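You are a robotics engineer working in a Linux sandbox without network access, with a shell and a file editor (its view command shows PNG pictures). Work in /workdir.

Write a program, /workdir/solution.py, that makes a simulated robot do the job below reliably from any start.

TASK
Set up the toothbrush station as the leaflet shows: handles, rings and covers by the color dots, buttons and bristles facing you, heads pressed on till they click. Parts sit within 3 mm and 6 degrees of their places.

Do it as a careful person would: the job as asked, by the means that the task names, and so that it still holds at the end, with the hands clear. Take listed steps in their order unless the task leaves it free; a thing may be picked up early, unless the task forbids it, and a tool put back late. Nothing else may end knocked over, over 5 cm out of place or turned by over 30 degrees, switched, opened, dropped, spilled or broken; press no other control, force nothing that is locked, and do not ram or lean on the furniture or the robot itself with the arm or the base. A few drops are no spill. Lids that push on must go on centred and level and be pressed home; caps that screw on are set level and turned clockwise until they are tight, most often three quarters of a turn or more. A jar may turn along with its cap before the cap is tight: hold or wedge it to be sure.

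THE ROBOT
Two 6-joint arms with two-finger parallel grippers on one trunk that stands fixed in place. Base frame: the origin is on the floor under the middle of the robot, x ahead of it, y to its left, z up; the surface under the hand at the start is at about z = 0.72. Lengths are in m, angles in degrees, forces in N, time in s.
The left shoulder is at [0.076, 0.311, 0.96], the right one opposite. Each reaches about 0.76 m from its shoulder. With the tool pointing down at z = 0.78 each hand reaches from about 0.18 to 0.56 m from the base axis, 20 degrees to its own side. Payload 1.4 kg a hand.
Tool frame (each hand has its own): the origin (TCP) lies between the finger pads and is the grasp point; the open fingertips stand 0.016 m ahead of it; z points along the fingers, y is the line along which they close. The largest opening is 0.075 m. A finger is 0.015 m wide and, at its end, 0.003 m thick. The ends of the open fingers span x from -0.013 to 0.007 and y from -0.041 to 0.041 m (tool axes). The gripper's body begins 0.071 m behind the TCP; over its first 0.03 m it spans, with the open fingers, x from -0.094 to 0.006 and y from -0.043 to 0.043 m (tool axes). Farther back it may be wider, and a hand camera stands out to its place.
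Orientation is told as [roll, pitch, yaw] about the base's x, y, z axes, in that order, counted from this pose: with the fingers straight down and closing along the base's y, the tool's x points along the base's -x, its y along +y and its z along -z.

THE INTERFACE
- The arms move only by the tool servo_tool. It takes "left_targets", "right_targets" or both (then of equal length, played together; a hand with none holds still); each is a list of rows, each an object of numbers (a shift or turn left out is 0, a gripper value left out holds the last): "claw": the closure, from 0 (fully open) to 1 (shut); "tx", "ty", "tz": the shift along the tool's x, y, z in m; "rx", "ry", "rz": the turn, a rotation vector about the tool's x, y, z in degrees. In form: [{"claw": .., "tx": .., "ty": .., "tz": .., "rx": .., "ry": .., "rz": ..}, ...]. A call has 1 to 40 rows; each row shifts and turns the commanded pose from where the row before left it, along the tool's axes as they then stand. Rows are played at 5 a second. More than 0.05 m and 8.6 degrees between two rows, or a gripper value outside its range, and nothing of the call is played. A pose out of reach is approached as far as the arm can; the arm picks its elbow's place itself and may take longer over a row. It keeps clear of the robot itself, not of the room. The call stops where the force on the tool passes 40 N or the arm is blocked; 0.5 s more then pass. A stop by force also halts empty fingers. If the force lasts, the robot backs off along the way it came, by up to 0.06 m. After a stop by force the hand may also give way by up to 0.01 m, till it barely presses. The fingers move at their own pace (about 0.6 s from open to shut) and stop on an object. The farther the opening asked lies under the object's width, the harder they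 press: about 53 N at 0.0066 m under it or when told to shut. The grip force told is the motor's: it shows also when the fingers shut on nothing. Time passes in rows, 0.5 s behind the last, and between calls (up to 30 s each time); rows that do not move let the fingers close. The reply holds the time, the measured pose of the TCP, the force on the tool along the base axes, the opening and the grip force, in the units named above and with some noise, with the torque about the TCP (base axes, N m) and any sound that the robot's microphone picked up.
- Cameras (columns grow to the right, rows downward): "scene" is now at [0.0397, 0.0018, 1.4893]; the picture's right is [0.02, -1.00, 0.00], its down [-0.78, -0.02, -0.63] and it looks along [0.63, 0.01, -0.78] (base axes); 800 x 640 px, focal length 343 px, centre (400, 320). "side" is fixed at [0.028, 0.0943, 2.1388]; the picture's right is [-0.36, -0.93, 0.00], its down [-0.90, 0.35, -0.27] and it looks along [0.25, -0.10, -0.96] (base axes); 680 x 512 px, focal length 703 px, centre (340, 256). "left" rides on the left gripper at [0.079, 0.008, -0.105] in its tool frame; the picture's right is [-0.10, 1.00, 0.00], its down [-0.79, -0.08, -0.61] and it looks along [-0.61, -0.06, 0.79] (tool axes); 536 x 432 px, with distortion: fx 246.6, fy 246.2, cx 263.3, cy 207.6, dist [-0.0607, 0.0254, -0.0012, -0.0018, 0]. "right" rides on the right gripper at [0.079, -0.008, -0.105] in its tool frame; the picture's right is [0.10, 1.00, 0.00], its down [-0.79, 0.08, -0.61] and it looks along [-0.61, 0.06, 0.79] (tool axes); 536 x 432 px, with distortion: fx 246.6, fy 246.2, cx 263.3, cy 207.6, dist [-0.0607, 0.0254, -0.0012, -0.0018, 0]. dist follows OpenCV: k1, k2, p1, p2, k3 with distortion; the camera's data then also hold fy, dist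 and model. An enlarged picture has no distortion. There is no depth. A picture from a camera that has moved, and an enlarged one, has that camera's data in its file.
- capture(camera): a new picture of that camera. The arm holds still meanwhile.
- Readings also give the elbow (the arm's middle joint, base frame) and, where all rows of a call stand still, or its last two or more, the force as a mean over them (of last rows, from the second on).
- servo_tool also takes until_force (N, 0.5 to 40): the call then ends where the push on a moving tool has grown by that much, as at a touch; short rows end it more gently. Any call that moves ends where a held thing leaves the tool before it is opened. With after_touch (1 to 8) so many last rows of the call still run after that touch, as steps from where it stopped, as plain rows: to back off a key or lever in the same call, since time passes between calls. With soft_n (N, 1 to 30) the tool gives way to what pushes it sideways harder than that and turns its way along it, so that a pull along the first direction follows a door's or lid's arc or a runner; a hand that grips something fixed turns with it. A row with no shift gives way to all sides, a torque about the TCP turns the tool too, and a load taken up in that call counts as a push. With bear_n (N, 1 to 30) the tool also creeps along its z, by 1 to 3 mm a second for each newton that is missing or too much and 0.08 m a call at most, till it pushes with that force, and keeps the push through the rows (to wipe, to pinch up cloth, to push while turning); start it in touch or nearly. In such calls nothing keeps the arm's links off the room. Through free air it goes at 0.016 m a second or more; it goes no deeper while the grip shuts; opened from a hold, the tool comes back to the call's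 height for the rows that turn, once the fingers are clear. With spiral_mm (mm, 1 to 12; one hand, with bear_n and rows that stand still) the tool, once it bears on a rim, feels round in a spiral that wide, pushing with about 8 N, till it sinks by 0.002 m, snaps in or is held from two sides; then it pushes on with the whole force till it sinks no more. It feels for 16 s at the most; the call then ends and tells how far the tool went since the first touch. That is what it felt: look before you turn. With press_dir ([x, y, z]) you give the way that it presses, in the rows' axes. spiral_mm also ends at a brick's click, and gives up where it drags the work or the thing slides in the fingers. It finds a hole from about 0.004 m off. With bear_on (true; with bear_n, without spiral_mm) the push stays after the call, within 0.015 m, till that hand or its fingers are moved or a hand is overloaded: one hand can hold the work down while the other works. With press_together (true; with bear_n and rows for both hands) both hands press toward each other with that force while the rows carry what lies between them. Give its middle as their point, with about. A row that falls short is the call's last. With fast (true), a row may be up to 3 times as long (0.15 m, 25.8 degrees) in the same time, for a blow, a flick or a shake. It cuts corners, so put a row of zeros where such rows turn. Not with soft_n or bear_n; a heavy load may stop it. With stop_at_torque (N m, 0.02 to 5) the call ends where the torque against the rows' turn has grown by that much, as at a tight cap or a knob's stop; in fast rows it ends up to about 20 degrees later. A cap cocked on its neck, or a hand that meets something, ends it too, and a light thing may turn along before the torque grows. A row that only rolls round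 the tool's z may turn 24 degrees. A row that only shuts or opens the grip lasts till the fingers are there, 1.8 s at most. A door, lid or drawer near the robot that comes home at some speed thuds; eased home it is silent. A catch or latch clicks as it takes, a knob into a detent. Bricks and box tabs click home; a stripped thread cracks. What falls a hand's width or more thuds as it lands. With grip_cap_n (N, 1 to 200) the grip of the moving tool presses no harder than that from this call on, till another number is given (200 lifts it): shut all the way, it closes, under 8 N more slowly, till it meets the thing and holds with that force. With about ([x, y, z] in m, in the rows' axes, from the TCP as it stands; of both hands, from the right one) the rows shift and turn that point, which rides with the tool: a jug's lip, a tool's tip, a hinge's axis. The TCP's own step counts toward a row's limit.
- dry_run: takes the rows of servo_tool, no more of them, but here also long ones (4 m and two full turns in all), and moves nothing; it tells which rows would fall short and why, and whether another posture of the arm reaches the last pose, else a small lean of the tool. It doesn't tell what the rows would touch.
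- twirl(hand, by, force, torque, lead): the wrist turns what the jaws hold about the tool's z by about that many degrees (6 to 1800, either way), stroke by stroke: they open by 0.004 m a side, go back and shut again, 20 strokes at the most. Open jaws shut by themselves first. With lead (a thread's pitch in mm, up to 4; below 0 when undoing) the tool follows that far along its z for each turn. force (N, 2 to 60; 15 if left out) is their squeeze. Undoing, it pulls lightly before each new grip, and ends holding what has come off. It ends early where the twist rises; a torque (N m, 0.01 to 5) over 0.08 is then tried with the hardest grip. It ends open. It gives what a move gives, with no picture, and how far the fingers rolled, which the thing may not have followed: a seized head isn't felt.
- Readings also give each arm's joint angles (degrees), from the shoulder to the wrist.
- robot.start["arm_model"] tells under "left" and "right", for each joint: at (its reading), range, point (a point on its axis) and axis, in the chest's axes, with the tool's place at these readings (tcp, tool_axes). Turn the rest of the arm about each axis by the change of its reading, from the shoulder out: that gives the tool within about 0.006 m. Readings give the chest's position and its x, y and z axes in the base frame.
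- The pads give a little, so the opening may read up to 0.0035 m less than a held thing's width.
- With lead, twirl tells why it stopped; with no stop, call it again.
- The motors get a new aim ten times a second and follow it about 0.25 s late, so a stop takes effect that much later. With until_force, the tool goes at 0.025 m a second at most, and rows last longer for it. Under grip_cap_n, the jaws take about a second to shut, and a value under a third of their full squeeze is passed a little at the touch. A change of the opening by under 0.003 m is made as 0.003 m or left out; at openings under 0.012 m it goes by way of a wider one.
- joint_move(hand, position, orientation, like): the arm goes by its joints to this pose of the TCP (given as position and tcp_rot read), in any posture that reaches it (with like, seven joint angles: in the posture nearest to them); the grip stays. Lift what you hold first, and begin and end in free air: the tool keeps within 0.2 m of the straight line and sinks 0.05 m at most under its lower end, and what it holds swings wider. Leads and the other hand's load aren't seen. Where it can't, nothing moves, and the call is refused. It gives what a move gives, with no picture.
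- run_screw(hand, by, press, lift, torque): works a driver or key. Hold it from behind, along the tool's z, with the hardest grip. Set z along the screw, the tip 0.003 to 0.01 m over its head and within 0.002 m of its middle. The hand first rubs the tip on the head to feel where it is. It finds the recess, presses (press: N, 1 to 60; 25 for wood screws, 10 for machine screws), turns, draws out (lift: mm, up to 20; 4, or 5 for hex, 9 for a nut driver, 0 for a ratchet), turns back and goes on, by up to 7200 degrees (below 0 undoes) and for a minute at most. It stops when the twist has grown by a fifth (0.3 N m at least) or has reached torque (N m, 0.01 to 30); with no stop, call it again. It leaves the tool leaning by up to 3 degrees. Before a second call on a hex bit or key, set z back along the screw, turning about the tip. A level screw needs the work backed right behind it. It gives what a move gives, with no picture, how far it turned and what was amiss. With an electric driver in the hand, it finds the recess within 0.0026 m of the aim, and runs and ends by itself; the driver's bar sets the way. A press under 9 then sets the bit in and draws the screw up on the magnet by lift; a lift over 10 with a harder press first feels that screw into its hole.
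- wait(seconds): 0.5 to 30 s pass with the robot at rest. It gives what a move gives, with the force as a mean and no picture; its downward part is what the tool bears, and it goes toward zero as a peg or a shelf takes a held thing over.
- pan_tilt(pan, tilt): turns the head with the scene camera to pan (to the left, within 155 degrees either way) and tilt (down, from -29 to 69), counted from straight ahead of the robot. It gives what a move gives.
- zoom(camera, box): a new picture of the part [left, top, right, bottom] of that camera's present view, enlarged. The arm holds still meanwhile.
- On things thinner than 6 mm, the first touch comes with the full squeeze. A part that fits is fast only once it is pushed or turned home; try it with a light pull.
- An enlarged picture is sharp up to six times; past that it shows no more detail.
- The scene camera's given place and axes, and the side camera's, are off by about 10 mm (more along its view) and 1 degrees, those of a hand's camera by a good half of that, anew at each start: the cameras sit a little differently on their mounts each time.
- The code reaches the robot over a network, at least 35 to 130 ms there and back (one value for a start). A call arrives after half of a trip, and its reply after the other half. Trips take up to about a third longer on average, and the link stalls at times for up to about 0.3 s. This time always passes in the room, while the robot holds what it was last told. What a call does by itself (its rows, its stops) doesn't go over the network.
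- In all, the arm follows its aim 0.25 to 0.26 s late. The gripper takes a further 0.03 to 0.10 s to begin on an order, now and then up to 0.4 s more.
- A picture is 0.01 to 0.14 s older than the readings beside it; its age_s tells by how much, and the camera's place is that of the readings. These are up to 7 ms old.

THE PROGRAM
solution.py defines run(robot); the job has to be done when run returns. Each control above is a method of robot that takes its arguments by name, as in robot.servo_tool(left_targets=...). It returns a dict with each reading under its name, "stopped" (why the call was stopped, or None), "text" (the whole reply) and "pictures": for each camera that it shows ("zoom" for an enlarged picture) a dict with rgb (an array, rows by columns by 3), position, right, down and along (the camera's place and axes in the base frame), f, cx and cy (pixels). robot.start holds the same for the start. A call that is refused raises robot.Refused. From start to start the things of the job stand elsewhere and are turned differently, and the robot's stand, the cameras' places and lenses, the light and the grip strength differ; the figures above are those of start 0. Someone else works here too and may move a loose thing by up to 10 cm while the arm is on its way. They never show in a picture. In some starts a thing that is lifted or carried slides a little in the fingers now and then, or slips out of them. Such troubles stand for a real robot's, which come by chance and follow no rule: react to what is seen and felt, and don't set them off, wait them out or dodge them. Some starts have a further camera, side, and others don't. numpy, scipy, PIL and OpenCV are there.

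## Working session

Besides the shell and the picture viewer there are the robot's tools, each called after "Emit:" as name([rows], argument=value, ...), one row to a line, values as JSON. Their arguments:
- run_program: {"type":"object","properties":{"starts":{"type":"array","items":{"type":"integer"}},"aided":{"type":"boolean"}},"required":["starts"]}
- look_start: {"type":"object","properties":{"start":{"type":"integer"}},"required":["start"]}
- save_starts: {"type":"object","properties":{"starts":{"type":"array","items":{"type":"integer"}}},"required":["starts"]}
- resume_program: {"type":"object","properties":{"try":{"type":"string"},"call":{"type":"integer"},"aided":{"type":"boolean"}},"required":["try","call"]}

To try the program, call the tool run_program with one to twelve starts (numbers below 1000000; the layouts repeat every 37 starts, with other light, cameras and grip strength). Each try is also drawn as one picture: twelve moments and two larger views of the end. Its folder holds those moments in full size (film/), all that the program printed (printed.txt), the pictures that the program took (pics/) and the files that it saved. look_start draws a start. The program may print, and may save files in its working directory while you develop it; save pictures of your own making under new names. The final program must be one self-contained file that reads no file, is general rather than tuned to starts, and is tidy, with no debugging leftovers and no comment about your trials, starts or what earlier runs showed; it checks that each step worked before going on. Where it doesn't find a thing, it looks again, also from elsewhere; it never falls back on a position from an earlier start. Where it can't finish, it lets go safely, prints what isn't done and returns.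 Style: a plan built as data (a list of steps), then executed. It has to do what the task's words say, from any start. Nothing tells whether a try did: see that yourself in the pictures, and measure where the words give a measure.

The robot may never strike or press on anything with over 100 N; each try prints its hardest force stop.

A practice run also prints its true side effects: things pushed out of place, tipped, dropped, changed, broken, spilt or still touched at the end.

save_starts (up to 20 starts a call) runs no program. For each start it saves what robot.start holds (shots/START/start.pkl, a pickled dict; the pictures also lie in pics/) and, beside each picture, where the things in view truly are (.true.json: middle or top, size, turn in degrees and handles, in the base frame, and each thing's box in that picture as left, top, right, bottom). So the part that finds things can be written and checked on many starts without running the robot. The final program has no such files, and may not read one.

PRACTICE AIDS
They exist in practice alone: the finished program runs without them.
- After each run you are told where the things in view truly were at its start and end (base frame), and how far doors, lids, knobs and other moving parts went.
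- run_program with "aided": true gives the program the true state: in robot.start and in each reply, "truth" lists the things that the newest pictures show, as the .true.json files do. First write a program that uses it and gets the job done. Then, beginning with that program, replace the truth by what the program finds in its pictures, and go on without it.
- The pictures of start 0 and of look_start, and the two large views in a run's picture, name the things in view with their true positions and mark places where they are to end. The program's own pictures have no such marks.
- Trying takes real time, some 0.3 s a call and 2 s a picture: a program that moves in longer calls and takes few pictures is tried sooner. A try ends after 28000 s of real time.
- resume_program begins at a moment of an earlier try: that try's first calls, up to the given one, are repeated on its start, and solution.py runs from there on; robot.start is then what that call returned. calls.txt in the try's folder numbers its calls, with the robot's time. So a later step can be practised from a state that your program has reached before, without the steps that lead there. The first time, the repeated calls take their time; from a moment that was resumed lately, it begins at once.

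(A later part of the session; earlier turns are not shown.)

View /workdir/tmp/leaf.png

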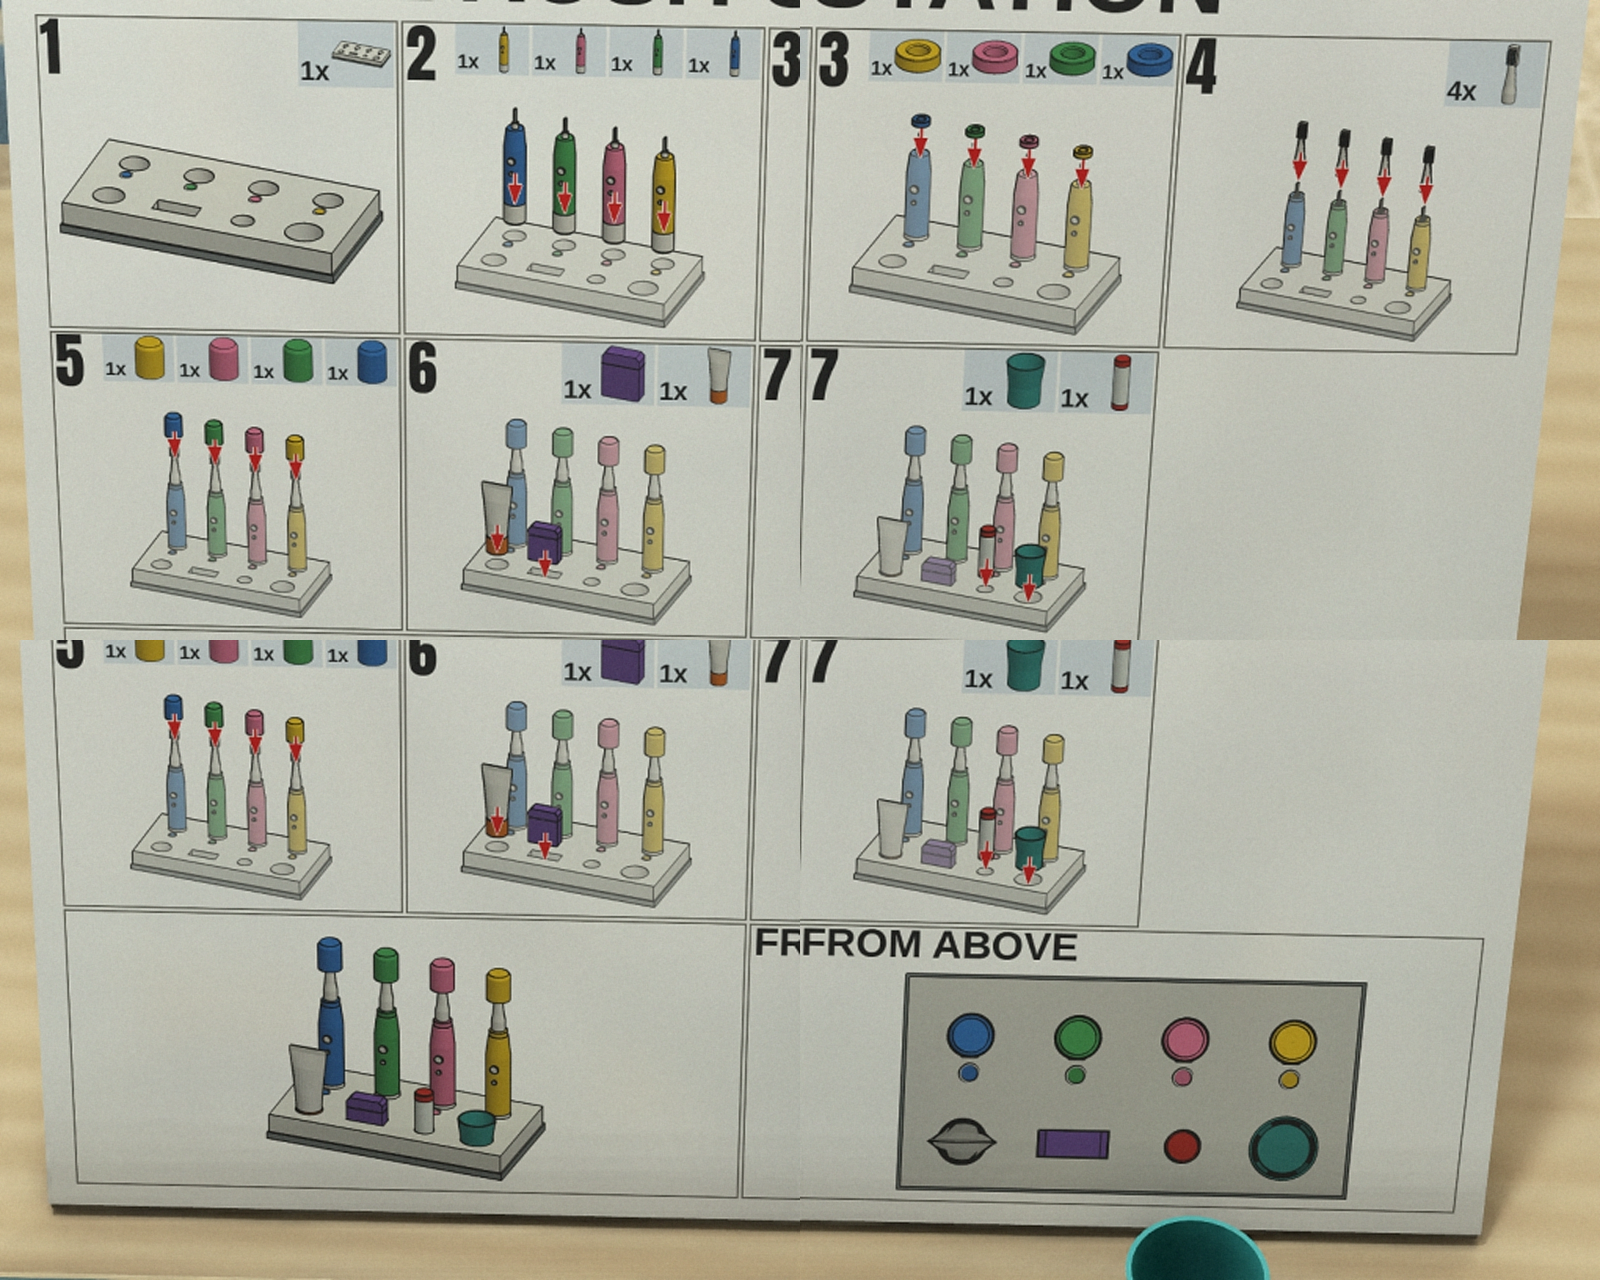

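View /workdir/tmp/starts.png

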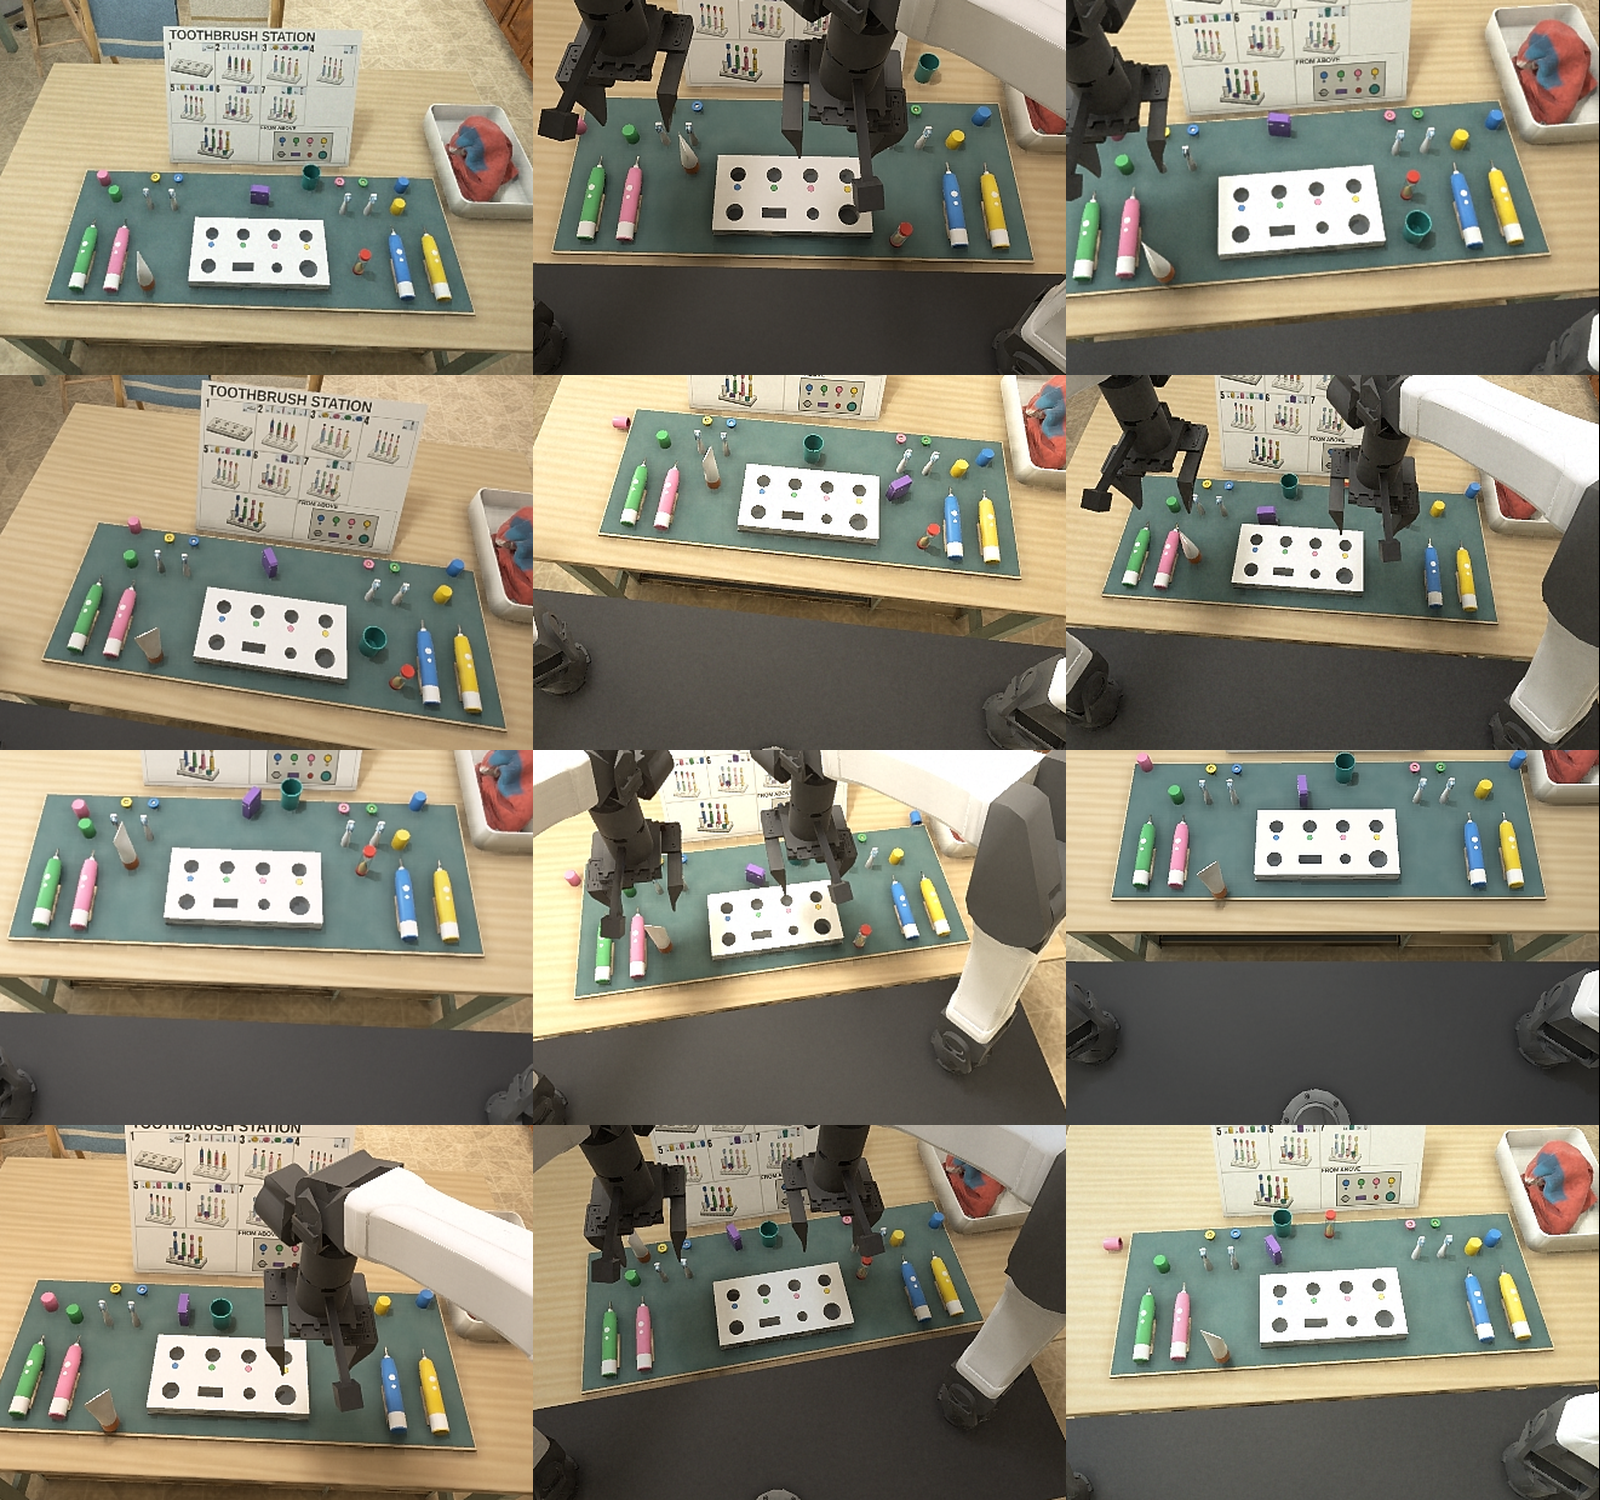

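```bash
cd /workdir; cat > tmp/layouts.py <<'EOF'
import json, glob, pickle, numpy as np, sys, os
for k in sorted(int(x) for x in os.listdir('shots')):
    T={}
    for f in glob.glob(f'shots/{k}/pics/*.true.json'):
        for t in json.load(open(f))['things']: T[t['name']]=t
    s=pickle.load(open(f'shots/{k}/start.pkl','rb'))
    hs=[T.get(c+' toothbrush handle') for c in ('green','pink','blue','yellow')]
    ref=np.array([0.321,0.256,-0.294,-0.36])+0.0195
    P=np.array([h['centre'][:2] for h in hs if h]); r=np.array([x for x,h in zip(ref,hs) if h])
    A=np.linalg.lstsq(np.c_[np.ones(len(r)),r],P,rcond=None)[0]
    o=A[0]; ey=A[1]/np.linalg.norm(A[1]); ex=np.array([ey[1],-ey[0]]); yaw=np.degrees(np.arctan2(ex[1],ex[0]))
    print('== start',k,'origin',o.round(3),'yaw %.1f'%yaw,'cams',list(s['pictures']),'head',s['text'].split('\n')[-1],'L',s['left_position'],s['left_tcp_rot'],'R',s['right_position'],s['right_tcp_rot'], 'scene',s['pictures']['scene']['position'],s['pictures']['scene']['f'],s['pictures']['scene']['rgb'].shape)
    out=[]
    for n in sorted(T,key=lambda n:n.split()[-1]):
        t=T[n]; d=np.array(t['centre'][:2])-o
        if 'handle' in n and k>1 or 'ring' in n and k>1: continue
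        out.append('%s %s(%.3f %.3f %.3f y%.0f t%d)'%(n.split()[0],n.split()[-1],d@ex,d@ey,t['centre'][2],(t['yaw']-yaw+180)%360-180,t['tilt']))
    print('   ','; '.join(out))
EOF
python3 tmp/layouts.py
```

```text
== start 0 origin [ 0.4  -0.02] yaw -0.1 cams ['scene', 'right', 'left', 'side'] head head pan, tilt: [1.2, 50.9] L [0.2557, 0.4699, 1.0136] [0.8, 0.3, 0.6] R [0.2666, -0.4538, 0.9862] [-0.6, 0.9, -0.6] scene [0.0397 0.0018 1.4893] 343.0 (640, 800, 3)
    purple case(0.131 -0.002 0.757 y-96 t0); blue cover(0.172 -0.315 0.747 y139 t0); green cover(0.131 0.311 0.747 y0 t0); pink cover(0.171 0.345 0.747 y-90 t0); yellow cover(0.117 -0.295 0.747 y-90 t0); teal cup(0.178 -0.113 0.756 y-176 t0); blue handle(-0.000 -0.275 0.745 y-90 t90); green handle(-0.000 0.341 0.745 y-90 t90); pink handle(0.000 0.276 0.745 y-90 t90); yellow handle(0.000 -0.341 0.745 y-90 t90); blue ring(0.178 0.180 0.743 y-90 t0); green ring(0.179 -0.232 0.743 y-90 t0); pink ring(0.179 -0.180 0.743 y-90 t0); yellow ring(0.178 0.232 0.743 y-90 t0); red timer(-0.017 -0.194 0.767 y-122 t0); small tube(-0.055 0.210 0.781 y-169 t0)
== start 1 origin [ 0.3  -0.02] yaw -0.1 cams ['scene', 'right', 'left', 'side'] head head pan, tilt: [1.0, 63.8] L [0.2894, 0.167, 1.0225] [-0.7, 0.0, -0.4] R [0.2636, -0.0725, 1.0139] [-0.1, -0.9, 1.1] scene [2.2800e-02 1.2000e-03 1.4717e+00] 374.3 (640, 800, 3)
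    purple case(0.194 -0.148 0.757 y-176 t0); blue cover(0.166 -0.351 0.747 y-143 t0); green cover(0.116 0.295 0.747 y-90 t0); pink cover(0.133 0.397 0.747 y92 t0); yellow cover(0.117 -0.295 0.747 y-90 t0); teal cup(0.270 -0.262 0.744 y90 t0); blue handle(-0.000 -0.274 0.745 y-90 t90); green handle(-0.000 0.341 0.745 y-90 t90); pink handle(0.000 0.276 0.745 y-90 t90); yellow handle(0.000 -0.341 0.745 y-90 t90); blue ring(0.178 0.180 0.743 y-90 t0); green ring(0.179 -0.232 0.743 y-90 t0); pink ring(0.179 -0.180 0.743 y-90 t0); yellow ring(0.178 0.232 0.743 y-90 t0); red timer(-0.063 -0.173 0.767 y60 t0); small tube(0.061 0.180 0.781 y-156 t0)
== start 2 origin [ 0.35 -0.02] yaw -0.1 cams ['scene', 'right', 'left', 'side'] head head pan, tilt: [-4.9, 59.1] L [0.3439, 0.1921, 0.9562] [-0.9, 0.0, -0.4] R [0.2673, -0.4556, 0.9534] [0.0, 1.0, -0.7] scene [ 0.0291 -0.0065  1.4776] 403.3 (640, 800, 3)
    purple case(0.166 0.023 0.757 y-102 t0); blue cover(0.152 -0.368 0.747 y-169 t0); green cover(0.116 0.295 0.747 y-90 t0); pink cover(0.186 0.319 0.747 y68 t0); yellow cover(0.117 -0.295 0.747 y-90 t0); teal cup(-0.041 -0.182 0.756 y95 t0); red timer(0.027 -0.184 0.767 y97 t0); small tube(-0.072 0.217 0.781 y-147 t0)
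== start 3 origin [ 0.35 -0.02] yaw -0.1 cams ['scene', 'right', 'left', 'side'] head head pan, tilt: [7.5, 53.4] L [0.2577, 0.4669, 1.0104] [0.5, 0.4, 0.6] R [0.2663, -0.4584, 0.9527] [-0.2, 1.0, -0.8] scene [0.036  0.0108 1.4855] 349.2 (640, 800, 3)
    purple case(0.143 0.019 0.757 y-152 t0); blue cover(0.195 -0.353 0.747 y47 t0); green cover(0.116 0.295 0.747 y-90 t0); pink cover(0.196 0.311 0.747 y144 t0); yellow cover(0.131 -0.319 0.747 y-168 t0); teal cup(0.012 -0.175 0.756 y156 t0); red timer(-0.045 -0.219 0.767 y-94 t0); small tube(-0.058 0.201 0.781 y-54 t0)
== start 4 origin [ 0.4  -0.02] yaw -0.0 cams ['scene', 'right', 'left', 'side'] head head pan, tilt: [7.0, 64.6] L [0.2553, 0.4714, 0.999] [-0.3, 0.3, 0.7] R [0.2714, -0.453, 0.9531] [-0.1, 0.8, -0.7] scene [0.0212 0.0082 1.4708] 346.9 (640, 800, 3)
    purple case(0.053 -0.170 0.757 y123 t0); blue cover(0.149 -0.349 0.747 y38 t0); green cover(0.120 0.313 0.747 y7 t0); pink cover(0.162 0.420 0.732 y-180 t90); yellow cover(0.117 -0.295 0.747 y-90 t0); teal cup(0.122 0.003 0.756 y59 t0); red timer(-0.047 -0.219 0.767 y148 t0); small tube(0.039 0.195 0.781 y165 t0)
== start 5 origin [0.35 0.03] yaw -0.1 cams ['scene', 'right', 'left', 'side'] head head pan, tilt: [4.7, 60.4] L [0.3228, 0.228, 0.9862] [-0.4, -0.2, -0.4] R [0.3189, -0.088, 0.9561] [0.9, 0.3, 0.7] scene [0.0274 0.0061 1.4759] 314.5 (640, 800, 3)
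    purple case(0.097 0.079 0.757 y97 t0); blue cover(0.203 -0.384 0.747 y162 t0); green cover(0.116 0.295 0.747 y-90 t0); pink cover(0.191 0.426 0.732 y1 t90); yellow cover(0.148 -0.298 0.747 y159 t0); teal cup(0.175 0.037 0.756 y-176 t0); red timer(0.232 -0.096 0.757 y109 t45); small tube(0.000 0.224 0.781 y38 t0)
== start 6 origin [0.4  0.03] yaw -0.1 cams ['scene', 'right', 'left', 'side'] head head pan, tilt: [2.6, 65.4] L [0.2943, 0.557, 0.9556] [1.0, -0.2, 0.9] R [0.2797, -0.4356, 0.9514] [0.0, 1.4, -0.7] scene [0.0204 0.0031 1.4699] 387.8 (640, 800, 3)
    purple case(0.176 -0.007 0.757 y-33 t0); blue cover(0.197 -0.319 0.747 y-35 t0); green cover(0.116 0.295 0.747 y-90 t0); pink cover(0.157 0.315 0.747 y-73 t0); yellow cover(0.112 -0.278 0.747 y8 t0); teal cup(0.195 -0.079 0.756 y-54 t0); red timer(0.054 -0.206 0.767 y-14 t0); small tube(0.055 0.207 0.781 y168 t0)
== start 7 origin [ 0.35 -0.07] yaw -0.1 cams ['scene', 'right', 'left', 'side'] head head pan, tilt: [-9.4, 62.4] L [0.3073, 0.1298, 0.9553] [-0.4, -0.2, -0.8] R [0.3108, -0.1133, 0.9554] [0.8, 0.4, 0.9] scene [ 0.0238 -0.0116  1.4735] 327.7 (640, 800, 3)
    purple case(0.106 0.025 0.757 y-123 t0); blue cover(0.223 -0.380 0.732 y85 t90); green cover(0.116 0.295 0.747 y-90 t0); pink cover(0.167 0.420 0.735 y-148 t0); yellow cover(0.117 -0.295 0.747 y-90 t0); teal cup(0.150 -0.072 0.756 y-96 t0); red timer(-0.063 -0.165 0.767 y40 t0); small tube(-0.016 0.224 0.781 y-105 t0)
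== start 8 origin [ 0.4  -0.02] yaw -0.1 cams ['scene', 'right', 'left', 'side'] head head pan, tilt: [-0.1, 67.9] L [0.3156, 0.5331, 0.9557] [0.8, -0.7, 0.8] R [0.2699, -0.4547, 0.9958] [-0.6, 0.2, -0.7] scene [ 1.6800e-02 -2.0000e-04  1.4671e+00] 366.4 (640, 800, 3)
    purple case(0.116 0.045 0.757 y5 t0); blue cover(0.194 -0.387 0.747 y114 t0); green cover(0.116 0.295 0.747 y-90 t0); pink cover(0.193 0.369 0.747 y-4 t0); yellow cover(0.125 -0.309 0.747 y-167 t0); teal cup(0.167 -0.037 0.756 y79 t0); red timer(0.275 -0.255 0.755 y-120 t0); small tube(-0.079 0.197 0.781 y-52 t0)
== start 9 origin [0.4  0.03] yaw -0.1 cams ['scene', 'right', 'left', 'side'] head head pan, tilt: [1.7, 52.0] L [0.2382, 0.4898, 0.9831] [0.5, 0.4, 0.7] R [0.3217, -0.0847, 0.9557] [-0.2, -0.3, 1.0] scene [0.0384 0.0025 1.4876] 386.6 (640, 800, 3)
    purple case(0.128 0.091 0.757 y0 t0); blue cover(0.180 -0.365 0.747 y-147 t0); green cover(0.116 0.295 0.747 y-90 t0); pink cover(0.140 0.349 0.747 y-90 t0); yellow cover(0.161 -0.282 0.747 y162 t0); teal cup(0.119 0.022 0.756 y70 t0); red timer(0.184 -0.100 0.767 y149 t0); small tube(-0.076 0.190 0.781 y130 t0)
== start 10 origin [ 0.3  -0.07] yaw -0.1 cams ['scene', 'right', 'left', 'side'] head head pan, tilt: [-9.5, 63.6] L [0.3102, 0.1208, 0.9952] [-0.2, 0.1, -0.9] R [0.3001, -0.1403, 0.9799] [0.6, 0.4, 0.7] scene [ 0.0222 -0.0115  1.472 ] 323.4 (640, 800, 3)
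    purple case(0.170 0.075 0.757 y22 t0); blue cover(0.141 -0.375 0.747 y171 t0); green cover(0.116 0.295 0.747 y-90 t0); pink cover(0.156 0.337 0.747 y-63 t0); yellow cover(0.113 -0.275 0.747 y101 t0); teal cup(0.163 0.000 0.756 y-135 t0); red timer(0.048 -0.178 0.767 y103 t0); small tube(0.169 0.274 0.781 y-10 t0)
== start 11 origin [ 0.35 -0.07] yaw -0.1 cams ['scene', 'right', 'left', 'side'] head head pan, tilt: [-3.4, 61.1] L [0.2719, 0.4515, 1.0162] [0.6, 0.4, 0.6] R [0.2507, -0.4734, 0.9997] [-0.9, 0.1, -0.8] scene [ 0.0265 -0.0043  1.475 ] 360.1 (640, 800, 3)
    purple case(0.127 0.103 0.757 y-153 t0); blue cover(0.134 -0.339 0.747 y12 t0); green cover(0.115 0.322 0.747 y140 t0); pink cover(0.177 0.432 0.733 y2 t90); yellow cover(0.117 -0.295 0.747 y-90 t0); teal cup(0.186 0.083 0.756 y97 t0); red timer(0.173 -0.012 0.767 y-116 t0); small tube(-0.068 0.201 0.781 y-114 t0)
```

```bash
cd /workdir; cat > kin.py <<'EOF'
import numpy as np
from scipy.spatial.transform import Rotation as Rot
D=np.pi/180
R0=np.diag([-1.,1.,-1.])
def rv(v): return Rot.from_rotvec(v).as_matrix()
def lg(R): return Rot.from_matrix(R).as_rotvec()
def T(R=None,p=None):
    M=np.eye(4)
    if R is not None: M[:3,:3]=R
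    if p is not None: M[:3,3]=p
    return M
def inv(M): return T(M[:3,:3].T,-M[:3,:3].T@M[:3,3])
def rpy(a): return Rot.from_euler('xyz',a,degrees=True).as_matrix()@R0
def read(r,h): return T(rpy(r[h+'_tcp_rot']),r[h+'_position'])
def joints(r,h): return np.delete(np.array(r[h+'_joint angles'],float),2)
def Rx(a): return rv([a*D,0,0])
def Ry(a): return rv([0,a*D,0])
def Rz(a): return rv([0,0,a*D])
class Arm:
    def __init__(s,m):
        k=[0,1,3,4,5,6]
        s.at=np.array(m['at'])[k]; s.pt=np.array(m['point'])[k]+[0,0,.96]; s.ax=np.array(m['axis'])[k]
        s.ax/=np.linalg.norm(s.ax,axis=1)[:,None]
        s.rng=np.array(m['range'])[k]
        s.T0=T(Rot.from_matrix(np.array(m['tool_axes']).T).as_matrix(),np.array(m['tcp'])+[0,0,.96])
    def fk(s,q):
        M=np.eye(4)
        for i in range(6):
            R=rv(s.ax[i]*(q[i]-s.at[i])*D); M=M@T(R,s.pt[i]-R@s.pt[i])
        return M@s.T0
def rows_to(A,B,step=0.02,ang=5):
    d=inv(A)@B; n=int(max(1,np.ceil(np.linalg.norm(d[:3,3])/step),np.ceil(np.linalg.norm(lg(d[:3,:3]))/D/ang)))
    w=lg(d[:3,:3]); out=[]; P=np.eye(4)
    for i in range(1,n+1):
        Q=T(rv(w*i/n),d[:3,3]*i/n); e=inv(P)@Q; P=Q
        out.append(dict(zip(('tx','ty','tz','rx','ry','rz'),map(float,np.r_[e[:3,3],lg(e[:3,:3])/D]))))
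    return out
EOF
cat > solution.py <<'EOF'
import sys; sys.path.insert(0,'/workdir')
from kin import *
import os,time
def run(robot):
    s = robot.start
    print(os.getcwd(), os.cpu_count())
    h='right'
    arm=Arm(s['arm_model'][h])
    C=read(s,h)
    def go(rows,tag,**kw):
        t=time.time()
        r=robot.servo_tool(**{h+'_targets':rows},**kw)
        M=read(r,h); e=inv(C)@M; f=inv(M)@arm.fk(joints(r,h))
        print(tag,'t',r['time_s'],'real %.1f'%(time.time()-t),'pos',r[h+'_position'],r[h+'_tcp_rot'],'err',((M-C)[:3,3]*1e3).round(1),(lg(M[:3,:3]@C[:3,:3].T)/D).round(1),'q',joints(r,h),'F',r[h+'_contact_force'],'fk',(f[:3,3]*1e3).round(1),list(r['pictures']),r['stopped'])
        return r
    r=go([{}],'zero'); print(r['text']); print(list(r))
    r=go([{}],'zero')
    def to(B,tag,**kw):
        nonlocal C
        rows=rows_to(C,B,**kw); C=B
        return go(rows,tag)
    to(T(rpy([0,0,0]),[.35,-.2,.92]),'a')
    go([{}]*3,'zero'); go([{}]*3,'zero')
    for ax in range(3):
        for sg in (1,1,1,1,1,1,-1,-1,-1,-1,-1,-1):
            B=C.copy(); B[ax,3]+=sg*.002; to(B,'step%d %d'%(ax,sg))
    print(robot.dry_run(right_targets=[{'tx':-.5}])['text'])
    print(robot.wait(seconds=2)['text'])
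    r=robot.capture(camera='right'); print(r['text'],list(r))
    r=robot.zoom(camera='right',box=[100,50,400,292]); print(r['text'],{k:v for k,v in r['pictures']['zoom'].items() if k!='rgb'},r['pictures']['zoom']['rgb'].shape)
    robot.zoom(camera='scene',box=[400,200,700,440])
    robot.zoom(camera='side',box=[300,50,680,336])
EOF
```

```text
(no output)
```

Emit:
run_program(starts=[0])

```text
start 0: the program ran to its end; ended at 38 s after 47 calls; force stops 0; side effects: none; picture: runs/003_start0/film.png
truly, at the start (base frame, m): blue toothbrush handle middle [0.4, -0.294, 0.745], turned -90.0 degrees; blue name ring middle [0.579, 0.16, 0.743], turned -90.0 degrees; blue bristle cover middle [0.572, -0.335, 0.747], turned 139.0 degrees; green toothbrush handle middle [0.401, 0.321, 0.745], turned -90.0 degrees; green name ring middle [0.579, -0.252, 0.743], turned -90.0 degrees; green bristle cover middle [0.532, 0.291, 0.747], turned 0.0 degrees; pink toothbrush handle middle [0.401, 0.256, 0.745], turned -90.0 degrees; pink name ring middle [0.579, -0.2, 0.743], turned -90.0 degrees; pink bristle cover middle [0.572, 0.325, 0.747], turned -90.0 degrees; yellow toothbrush handle middle [0.4, -0.36, 0.745], turned -90.0 degrees; yellow name ring middle [0.579, 0.212, 0.743], turned -90.0 degrees; yellow bristle cover middle [0.517, -0.315, 0.747], turned -90.0 degrees; small toothpaste tube middle [0.346, 0.191, 0.781], turned -169.0 degrees; purple floss case middle [0.531, -0.022, 0.757], turned -96.0 degrees; red sand timer middle [0.383, -0.213, 0.767], turned -122.0 degrees; teal rinse cup middle [0.578, -0.133, 0.756], turned -176.0 degrees
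truly, at the end (base frame, m): blue toothbrush handle middle [0.4, -0.294, 0.745], turned -90.0 degrees; blue name ring middle [0.579, 0.16, 0.743], turned -90.0 degrees; blue bristle cover middle [0.572, -0.335, 0.747], turned 139.0 degrees; green toothbrush handle middle [0.401, 0.321, 0.745], turned -90.0 degrees; green name ring middle [0.579, -0.252, 0.743], turned -90.0 degrees; green bristle cover middle [0.532, 0.291, 0.747], turned 0.0 degrees; pink toothbrush handle middle [0.401, 0.256, 0.745], turned -90.0 degrees; pink name ring middle [0.579, -0.2, 0.743], turned -90.0 degrees; pink bristle cover middle [0.572, 0.325, 0.747], turned -90.0 degrees; yellow toothbrush handle middle [0.4, -0.36, 0.745], turned -90.0 degrees; yellow name ring middle [0.579, 0.212, 0.743], turned -90.0 degrees; yellow bristle cover middle [0.517, -0.315, 0.747], turned -90.0 degrees; small toothpaste tube middle [0.346, 0.191, 0.781], turned -169.0 degrees; purple floss case middle [0.531, -0.022, 0.757], turned -96.0 degrees; red sand timer middle [0.383, -0.213, 0.767], turned -122.0 degrees; teal rinse cup middle [0.578, -0.133, 0.756], turned -176.0 degrees
.3] F [-0.2, 1.5, -2.2] fk [-0.2  0.2 -0.1] [] None
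step2 -1 t 31.1 real 0.7 pos [0.3466, -0.1975, 0.9198] [-0.5, 1.9, -0.1] err [ -3.4   2.5 -10.2] [-0.5  1.9 -0.1] q [17.2 19.3 96.1 66.6 89.9 17.3] F [1.0, 1.1, -2.0] fk [0.1 0.1 0.2] [] None
step2 -1 t 31.8 real 0.7 pos [0.3469, -0.1975, 0.9198] [-0.5, 1.9, -0.1] err [-3.1  2.5 -8.2] [-0.5  1.9 -0.1] q [17.2 19.3 96.1 66.6 89.9 17.3] F [1.6, 1.5, -0.5] fk [0.4 0.1 0.3] [] None
step2 -1 t 32.6 real 0.9 pos [0.3472, -0.1974, 0.9197] [-0.4, 1.8, -0.1] err [-2.8  2.6 -6.3] [-0.4  1.8 -0.1] q [17.1 19.3 96.1 66.5 89.9 17.3] F [3.2, 1.7, -0.8] fk [ 0.2 -0.3  0.2] [] None
step2 -1 t 33.3 real 0.7 pos [0.3473, -0.1973, 0.9198] [-0.4, 1.7, -0.2] err [-2.7  2.7 -4.2] [-0.4  1.7 -0.2] q [17.1 19.3 96.1 66.4 89.9 17.3] F [3.2, 2.1, -0.4] fk [-0.1 -0.3  0.4] [] None
step2 -1 t 34.1 real 0.7 pos [0.3479, -0.1973, 0.9193] [-0.4, 1.6, -0.2] err [-2.1  2.7 -2.7] [-0.4  1.6 -0.2] q [17.1 19.3 96.1 66.2 89.9 17.3] F [4.6, 1.4, -0.1] fk [-0.3 -0.1  0.1] [] None
step2 -1 t 34.8 real 0.7 pos [0.3494, -0.1969, 0.9185] [-0.3, 1.3, -0.2] err [-0.6  3.1 -1.5] [-0.3  1.3 -0.2] q [17.1 19.3 96.2 65.8 89.9 17.3] F [3.3, 1.7, 0.3] fk [ 0.1 -0.1 -0. ] [] None
right hand would fall short: row 1 (row 1: joint 4 at its end (1 is at the shoulder); short by 0.359 m and 0.0 degrees; no clear posture reaches the last pose from here)
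time_s: 37.4
left_position: [0.2557, 0.4699, 1.0136]
left_tcp_rot: [0.8, 0.3, 0.6]
left_contact_force: [0.1, 0.0, 0.7]
left_mean force: [-0.18, -0.04, 0.07]
left_torque: [-0.02, -0.04, 0.01]
left_grip_width: 0.075
left_finger_force: 0.1
left_joint angles: [-34.9, 5.0, 0.0, 91.8, 83.1, 90.9, -34.3]
left_elbow: [0.0951, 0.325, 1.2231]
right_position: [0.3494, -0.197, 0.9185]
right_tcp_rot: [-0.3, 1.3, -0.2]
right_contact_force: [3.6, 1.3, 0.5]
right_mean force: [3.56, 1.92, 0.82]
right_torque: [0.01, 0.03, -0.04]
right_grip_width: 0.075
right_finger_force: 0.2
right_joint angles: [17.1, 19.3, 0.0, 96.3, 65.7, 89.9, 17.3]
right_elbow: [0.162, -0.268, 1.209]
chest position: [0.0, -0.0, 0.96]
chest axes: [[1.0, 0.0, 0.0], [0.0, 1.0, 0.0], [0.0, 0.0, 1.0]]
head pan, tilt: [1.2, 50.9]
taken ['stopped', 'text', 'taken', 'pictures']
1.73 times; it has an f, cx and cy of its own {'position': array([ 0.2732, -0.2025,  1.0248]), 'right': array([-0.0952,  0.9954, -0.0033]), 'down': array([0.8001, 0.0785, 0.5947]), 'along': array([ 0.5923,  0.054 , -0.804 ]), 'f': 426.9, 'cx': 290.7, 'cy': 282.6, 'age_s': 0.122} (434, 536, 3)
```

```bash
cd /workdir; cat runs/002*/printed.txt | cut -c1-260; ls runs/002*/pics | head -30
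```

```text
cat: 'runs/002*/printed.txt': No such file or directory
ls: cannot access 'runs/002*/pics': No such file or directory
```

```bash
cd /workdir; ls runs; cat runs/003*/printed.txt | cut -c1-200 | grep -v '^left\|^chest\|^head' | head -62; ls runs/003*/pics | head -30
```

```text
001_start0
003_start0
/workdir/runs/003_start0 2
zero t 0.8 real 0.8 pos [0.2666, -0.4538, 0.9862] [-0.6, 0.9, -0.6] err [0. 0. 0.] [0. 0. 0.] q [-31.    5.2  97.9  77.3  91.  -30.4] F [-0.3, 0.5, -0.4] fk [-0.3  0.1  0. ] [] None
time_s: 0.8
right_position: [0.2666, -0.4538, 0.9862]
right_tcp_rot: [-0.6, 0.9, -0.6]
right_contact_force: [-0.3, 0.5, -0.4]
right_mean force: [0.16, 0.0, 0.03]
right_torque: [0.02, 0.01, -0.05]
right_grip_width: 0.075
right_finger_force: 0.1
right_joint angles: [-31.0, 5.2, 0.0, 97.9, 77.3, 91.0, -30.4]
right_elbow: [0.098, -0.3231, 1.223]
right joints allow a turn about the tool's z of: [160.0, -90.0]
['stopped', 'text', 'time_s', 'left_position', 'left_tcp_rot', 'left_contact_force', 'left_mean force', 'left_torque', 'left_grip_width', 'left_finger_force', 'left_joint angles', 'left_elbow', 'right
zero t 1.6 real 0.8 pos [0.2666, -0.4538, 0.9862] [-0.6, 0.9, -0.6] err [0. 0. 0.] [0. 0. 0.] q [-31.    5.2  97.9  77.3  91.  -30.4] F [0.3, -0.2, -0.9] fk [-0.3  0.1  0. ] [] None
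a t 5.1 real 3.4 pos [0.3436, -0.2041, 0.9222] [-0.2, 1.1, 0.4] err [-6.4 -4.1  2.2] [-0.2  1.1  0.4] q [16.3 17.4 97.9 65.8 89.9 15.9] F [-4.6, -2.7, -1.6] fk [-0.1 -0.1  0.2] [] None
zero t 6.3 real 1.3 pos [0.3441, -0.2038, 0.9221] [-0.1, 1.0, 0.3] err [-5.9 -3.8  2.1] [-0.1  1.   0.3] q [16.3 17.4 97.9 65.7 89.9 16. ] F [-2.9, -1.1, -2.1] fk [-0.  -0.2  0.2] [] None
zero t 7.4 real 1.0 pos [0.3444, -0.2037, 0.9221] [-0.1, 1.0, 0.3] err [-5.6 -3.7  2.1] [-0.1  1.   0.3] q [16.3 17.4 97.9 65.7 89.9 16. ] F [-3.2, -2.1, -0.8] fk [ 0.3 -0.3  0.2] [] None
step0 1 t 8.2 real 0.6 pos [0.3454, -0.2035, 0.922] [-0.1, 0.9, 0.3] err [-6.6 -3.5  2. ] [-0.1  0.9  0.3] q [16.3 17.6 97.6 65.7 89.9 16. ] F [-3.4, -2.9, -0.9] fk [-0.1 -0.1  0. ] [] None
step0 1 t 8.9 real 0.6 pos [0.3481, -0.203, 0.922] [-0.1, 0.7, 0.3] err [-5.9 -3.   2. ] [-0.1  0.7  0.3] q [16.3 18.  97.  65.7 89.9 16. ] F [-4.8, -1.1, -1.1] fk [-0.   0.2 -0.1] [] None
step0 1 t 9.8 real 0.8 pos [0.3501, -0.2025, 0.9221] [0.0, 0.6, 0.3] err [-5.9 -2.5  2.1] [-0.   0.6  0.3] q [16.2 18.3 96.5 65.7 89.9 16. ] F [-4.3, -1.6, -1.2] fk [-0.4 -0.2 -0.3] [] None
step0 1 t 10.6 real 0.7 pos [0.3528, -0.2018, 0.9221] [0.0, 0.4, 0.3] err [-5.2 -1.8  2.1] [-0.   0.4  0.3] q [16.2 18.8 95.9 65.7 89.9 16. ] F [-4.3, -1.9, 0.4] fk [-0.3 -0.1  0.1] [] None
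step0 1 t 11.3 real 1.0 pos [0.3547, -0.2018, 0.9216] [0.0, 0.4, 0.2] err [-5.3 -1.8  1.6] [-0.   0.4  0.2] q [16.1 19.1 95.5 65.7 89.9 15.9] F [-4.6, -1.5, -1.4] fk [-0.3 -0.2 -0.3] [] None
step0 1 t 12.1 real 0.7 pos [0.3578, -0.2012, 0.9213] [0.1, 0.2, 0.2] err [-4.2 -1.2  1.3] [0.1 0.2 0.2] q [16.1 19.7 94.8 65.7 89.9 15.9] F [-4.7, -2.1, -1.2] fk [-0.2  0.  -0.1] [] None
step0 -1 t 12.9 real 0.7 pos [0.3579, -0.2005, 0.9217] [0.1, 0.2, 0.2] err [-2.1 -0.5  1.7] [0.1 0.2 0.2] q [16.2 19.7 94.8 65.7 89.9 16. ] F [-1.8, 0.2, 0.2] fk [ 0.1 -0.1  0.3] [] None
step0 -1 t 13.6 real 0.7 pos [0.3579, -0.2004, 0.9218] [0.1, 0.1, 0.3] err [-0.1 -0.4  1.8] [0.1 0.1 0.3] q [16.2 19.7 94.8 65.7 89.9 16. ] F [0.3, 1.2, 1.0] fk [ 0.1 -0.2  0.4] [] None
step0 -1 t 14.4 real 0.7 pos [0.3579, -0.2001, 0.9219] [0.1, 0.1, 0.3] err [ 1.9 -0.1  1.9] [0.1 0.1 0.3] q [16.3 19.6 94.8 65.7 89.9 16. ] F [1.6, -0.3, 1.2] fk [0.2 0.1 0. ] [] None
step0 -1 t 15.1 real 0.7 pos [0.3552, -0.2007, 0.92] [-0.1, 0.6, 0.3] err [ 1.2 -0.7  0. ] [-0.1  0.6  0.3] q [16.3 19.6 95.3 65.7 89.9 16. ] F [3.6, -0.5, 0.3] fk [-0.1 -0.  -0.1] [] None
step0 -1 t 15.9 real 0.8 pos [0.3528, -0.2014, 0.9183] [-0.2, 1.1, 0.3] err [ 0.8 -1.4 -1.7] [-0.2  1.1  0.3] q [16.3 19.6 95.8 65.7 89.9 16. ] F [4.3, 0.4, 0.6] fk [-0.1 -0.1 -0. ] [] None
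step0 -1 t 16.6 real 0.9 pos [0.3504, -0.2019, 0.9165] [-0.3, 1.5, 0.3] err [ 0.4 -1.9 -3.5] [-0.3  1.5  0.3] q [16.3 19.6 96.4 65.6 89.9 16. ] F [4.6, 1.0, 0.4] fk [ 0.  -0.3  0.3] [] None
step1 1 t 17.4 real 0.6 pos [0.3501, -0.2006, 0.9162] [-0.3, 1.5, 0.2] err [ 0.1 -2.6 -3.8] [-0.3  1.5  0.2] q [16.5 19.6 96.4 65.5 89.9 16.3] F [3.0, -0.2, 0.9] fk [-0.3 -0.2  0.1] [] None
step1 1 t 18.2 real 0.5 pos [0.3497, -0.1994, 0.9161] [-0.3, 1.5, 0.2] err [-0.3 -3.4 -3.9] [-0.3  1.5  0.2] q [16.7 19.6 96.4 65.5 89.9 16.5] F [3.7, 0.5, -0.6] fk [-0.4 -0.3  0. ] [] None
step1 1 t 18.9 real 0.6 pos [0.3492, -0.1973, 0.9162] [-0.3, 1.5, 0.2] err [-0.8 -3.3 -3.8] [-0.3  1.5  0.2] q [17.1 19.6 96.4 65.5 89.9 16.9] F [3.2, 0.4, -0.7] fk [-0.2 -0.   0.1] [] None
step1 1 t 19.7 real 0.6 pos [0.3486, -0.1954, 0.9163] [-0.3, 1.5, 0.2] err [-1.4 -3.4 -3.7] [-0.3  1.5  0.2] q [17.4 19.6 96.4 65.5 89.9 17.2] F [1.5, 0.0, -0.6] fk [-0.2 -0.2  0.2] [] None
step1 1 t 20.4 real 0.6 pos [0.348, -0.1938, 0.9162] [-0.3, 1.5, 0.2] err [-2.  -3.8 -3.8] [-0.3  1.5  0.2] q [17.7 19.6 96.4 65.5 89.8 17.5] F [2.3, -0.5, 0.7] fk [-0.2  0.2  0.1] [] None
step1 1 t 21.2 real 0.7 pos [0.3475, -0.1921, 0.9163] [-0.3, 1.6, 0.2] err [-2.5 -4.1 -3.7] [-0.3  1.6  0.2] q [18.  19.6 96.4 65.6 89.8 17.8] F [0.6, -0.9, -1.6] fk [0.3 0.1 0.1] [] None
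step1 -1 t 22.0 real 1.0 pos [0.3476, -0.1922, 0.9164] [-0.3, 1.5, 0.2] err [-2.4 -2.2 -3.6] [-0.3  1.5  0.2] q [18.  19.6 96.4 65.6 89.8 17.8] F [1.6, -0.5, -0.1] fk [0.4 0.2 0.2] [] None
step1 -1 t 22.7 real 0.6 pos [0.3479, -0.1926, 0.9164] [-0.3, 1.5, 0.1] err [-2.1 -0.6 -3.6] [-0.3  1.5  0.1] q [17.9 19.6 96.4 65.5 89.9 17.7] F [0.9, 0.3, -0.1] fk [ 0.  -0.1  0.3] [] None
step1 -1 t 23.5 real 0.8 pos [0.3481, -0.1934, 0.9161] [-0.3, 1.5, 0.0] err [-1.9  0.6 -3.9] [-0.3  1.5  0. ] q [17.7 19.6 96.4 65.5 89.9 17.7] F [2.7, 0.5, 0.7] fk [-0.2 -0.3  0. ] [] None
step1 -1 t 24.3 real 0.9 pos [0.3481, -0.1941, 0.9165] [-0.3, 1.5, 0.0] err [-1.9  1.9 -3.5] [-0.3  1.5  0. ] q [17.6 19.6 96.4 65.5 89.9 17.7] F [3.4, 0.6, 0.4] fk [-0.4 -0.1  0.4] [] None
step1 -1 t 25.1 real 0.8 pos [0.3481, -0.1945, 0.9166] [-0.3, 1.5, -0.1] err [-1.9  3.5 -3.4] [-0.3  1.5 -0.1] q [17.6 19.5 96.4 65.6 89.9 17.6] F [2.7, 2.5, 0.1] fk [-0.   0.1 -0.1] [] None
step1 -1 t 25.8 real 0.8 pos [0.3487, -0.1957, 0.9165] [-0.3, 1.4, -0.1] err [-1.3  4.3 -3.5] [-0.3  1.4 -0.1] q [17.3 19.5 96.4 65.5 89.9 17.5] F [4.7, 2.4, 1.1] fk [-0.4 -0.1 -0.1] [] None
step2 1 t 26.6 real 0.8 pos [0.3484, -0.1959, 0.9166] [-0.3, 1.5, -0.1] err [-1.6  4.1 -5.4] [-0.3  1.5 -0.1] q [17.3 19.5 96.4 65.6 89.9 17.4] F [4.0, 2.0, 0.8] fk [-0.3 -0.1 -0.1] [] None
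step2 1 t 27.3 real 1.0 pos [0.3481, -0.1964, 0.917] [-0.4, 1.6, -0.1] err [-1.9  3.6 -7. ] [-0.4  1.6 -0.1] q [17.2 19.5 96.4 65.7 89.9 17.3] F [2.8, 0.7, -0.7] fk [-0.4 -0.3  0.2] [] None
step2 1 t 28.1 real 0.7 pos [0.348, -0.1968, 0.9172] [-0.4, 1.6, -0.1] err [-2.   3.2 -8.8] [-0.4  1.6 -0.1] q [17.2 19.5 96.4 65.8 89.9 17.3] F [1.9, 1.6, -1.4] fk [-0.1 -0.1  0.4] [] None
step2 1 t 28.8 real 0.6 pos [0.3479, -0.1966, 0.9177] [-0.4, 1.6, -0.1] err [ -2.1   3.4 -10.3] [-0.4  1.6 -0.1] q [17.2 19.4 96.4 65.8 89.9 17.3] F [0.3, 2.2, -2.2] fk [-0.2 -0.2  0.4] [] None
step2 1 t 29.6 real 0.7 pos [0.347, -0.1971, 0.918] [-0.4, 1.8, -0.1] err [ -3.    2.9 -12. ] [-0.4  1.8 -0.1] q [17.2 19.3 96.4 66.1 89.9 17.3] F [1.5, 1.0, -1.8] fk [ 0.  -0.1 -0.1] [] None
step2 1 t 30.3 real 0.7 pos [0.3467, -0.1974, 0.9194] [-0.5, 1.9, -0.1] err [ -3.3   2.6 -12.6] [-0.5  1.9 -0.1] q [17.2 19.3 96.1 66.5 89.9 17.3] F [-0.2, 1.5, -2.2] fk [-0.2  0.2 -0.1] [] None
step2 -1 t 31.1 real 0.7 pos [0.3466, -0.1975, 0.9198] [-0.5, 1.9, -0.1] err [ -3.4   2.5 -10.2] [-0.5  1.9 -0.1] q [17.2 19.3 96.1 66.6 89.9 17.3] F [1.0, 1.1, -2.0] fk [0.1 0.1 0.2] [] None
step2 -1 t 31.8 real 0.7 pos [0.3469, -0.1975, 0.9198] [-0.5, 1.9, -0.1] err [-3.1  2.5 -8.2] [-0.5  1.9 -0.1] q [17.2 19.3 96.1 66.6 89.9 17.3] F [1.6, 1.5, -0.5] fk [0.4 0.1 0.3] [] None
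step2 -1 t 32.6 real 0.9 pos [0.3472, -0.1974, 0.9197] [-0.4, 1.8, -0.1] err [-2.8  2.6 -6.3] [-0.4  1.8 -0.1] q [17.1 19.3 96.1 66.5 89.9 17.3] F [3.2, 1.7, -0.8] fk [ 0.2 -0.3  0.2] [] None
step2 -1 t 33.3 real 0.7 pos [0.3473, -0.1973, 0.9198] [-0.4, 1.7, -0.2] err [-2.7  2.7 -4.2] [-0.4  1.7 -0.2] q [17.1 19.3 96.1 66.4 89.9 17.3] F [3.2, 2.1, -0.4] fk [-0.1 -0.3  0.4] [] None
step2 -1 t 34.1 real 0.7 pos [0.3479, -0.1973, 0.9193] [-0.4, 1.6, -0.2] err [-2.1  2.7 -2.7] [-0.4  1.6 -0.2] q [17.1 19.3 96.1 66.2 89.9 17.3] F [4.6, 1.4, -0.1] fk [-0.3 -0.1  0.1] [] None
step2 -1 t 34.8 real 0.7 pos [0.3494, -0.1969, 0.9185] [-0.3, 1.3, -0.2] err [-0.6  3.1 -1.5] [-0.3  1.3 -0.2] q [17.1 19.3 96.2 65.8 89.9 17.3] F [3.3, 1.7, 0.3] fk [ 0.1 -0.1 -0. ] [] None
right hand would fall short: row 1 (row 1: joint 4 at its end (1 is at the shoulder); short by 0.359 m and 0.0 degrees; no clear posture reaches the last pose from here)
time_s: 37.4
right_position: [0.3494, -0.197, 0.9185]
right_tcp_rot: [-0.3, 1.3, -0.2]
right_contact_force: [3.6, 1.3, 0.5]
right_mean force: [3.56, 1.92, 0.82]
right_torque: [0.01, 0.03, -0.04]
right_grip_width: 0.075
000_left.json
000_left.png
000_right.json
000_right.png
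000_scene.json
000_scene.png
000_side.json
000_side.png
051_right.json
051_right.png
052_zoom.json
052_zoom.png
053_zoom.json
053_zoom.png
054_zoom.json
054_zoom.png
```

```bash
cd /workdir; python3 -c "
from PIL import Image
d='runs/003_start0/pics/'
o=Image.new('RGB',(1480,1152))
o.paste(Image.open(d+'053_zoom.png'),(0,0));o.paste(Image.open(d+'054_zoom.png'),(800,0));o.paste(Image.open(d+'051_right.png'),(0,660));o.paste(Image.open(d+'052_zoom.png'),(800,660))
o.save('tmp/a.png')"
```

```text
(no output)
```

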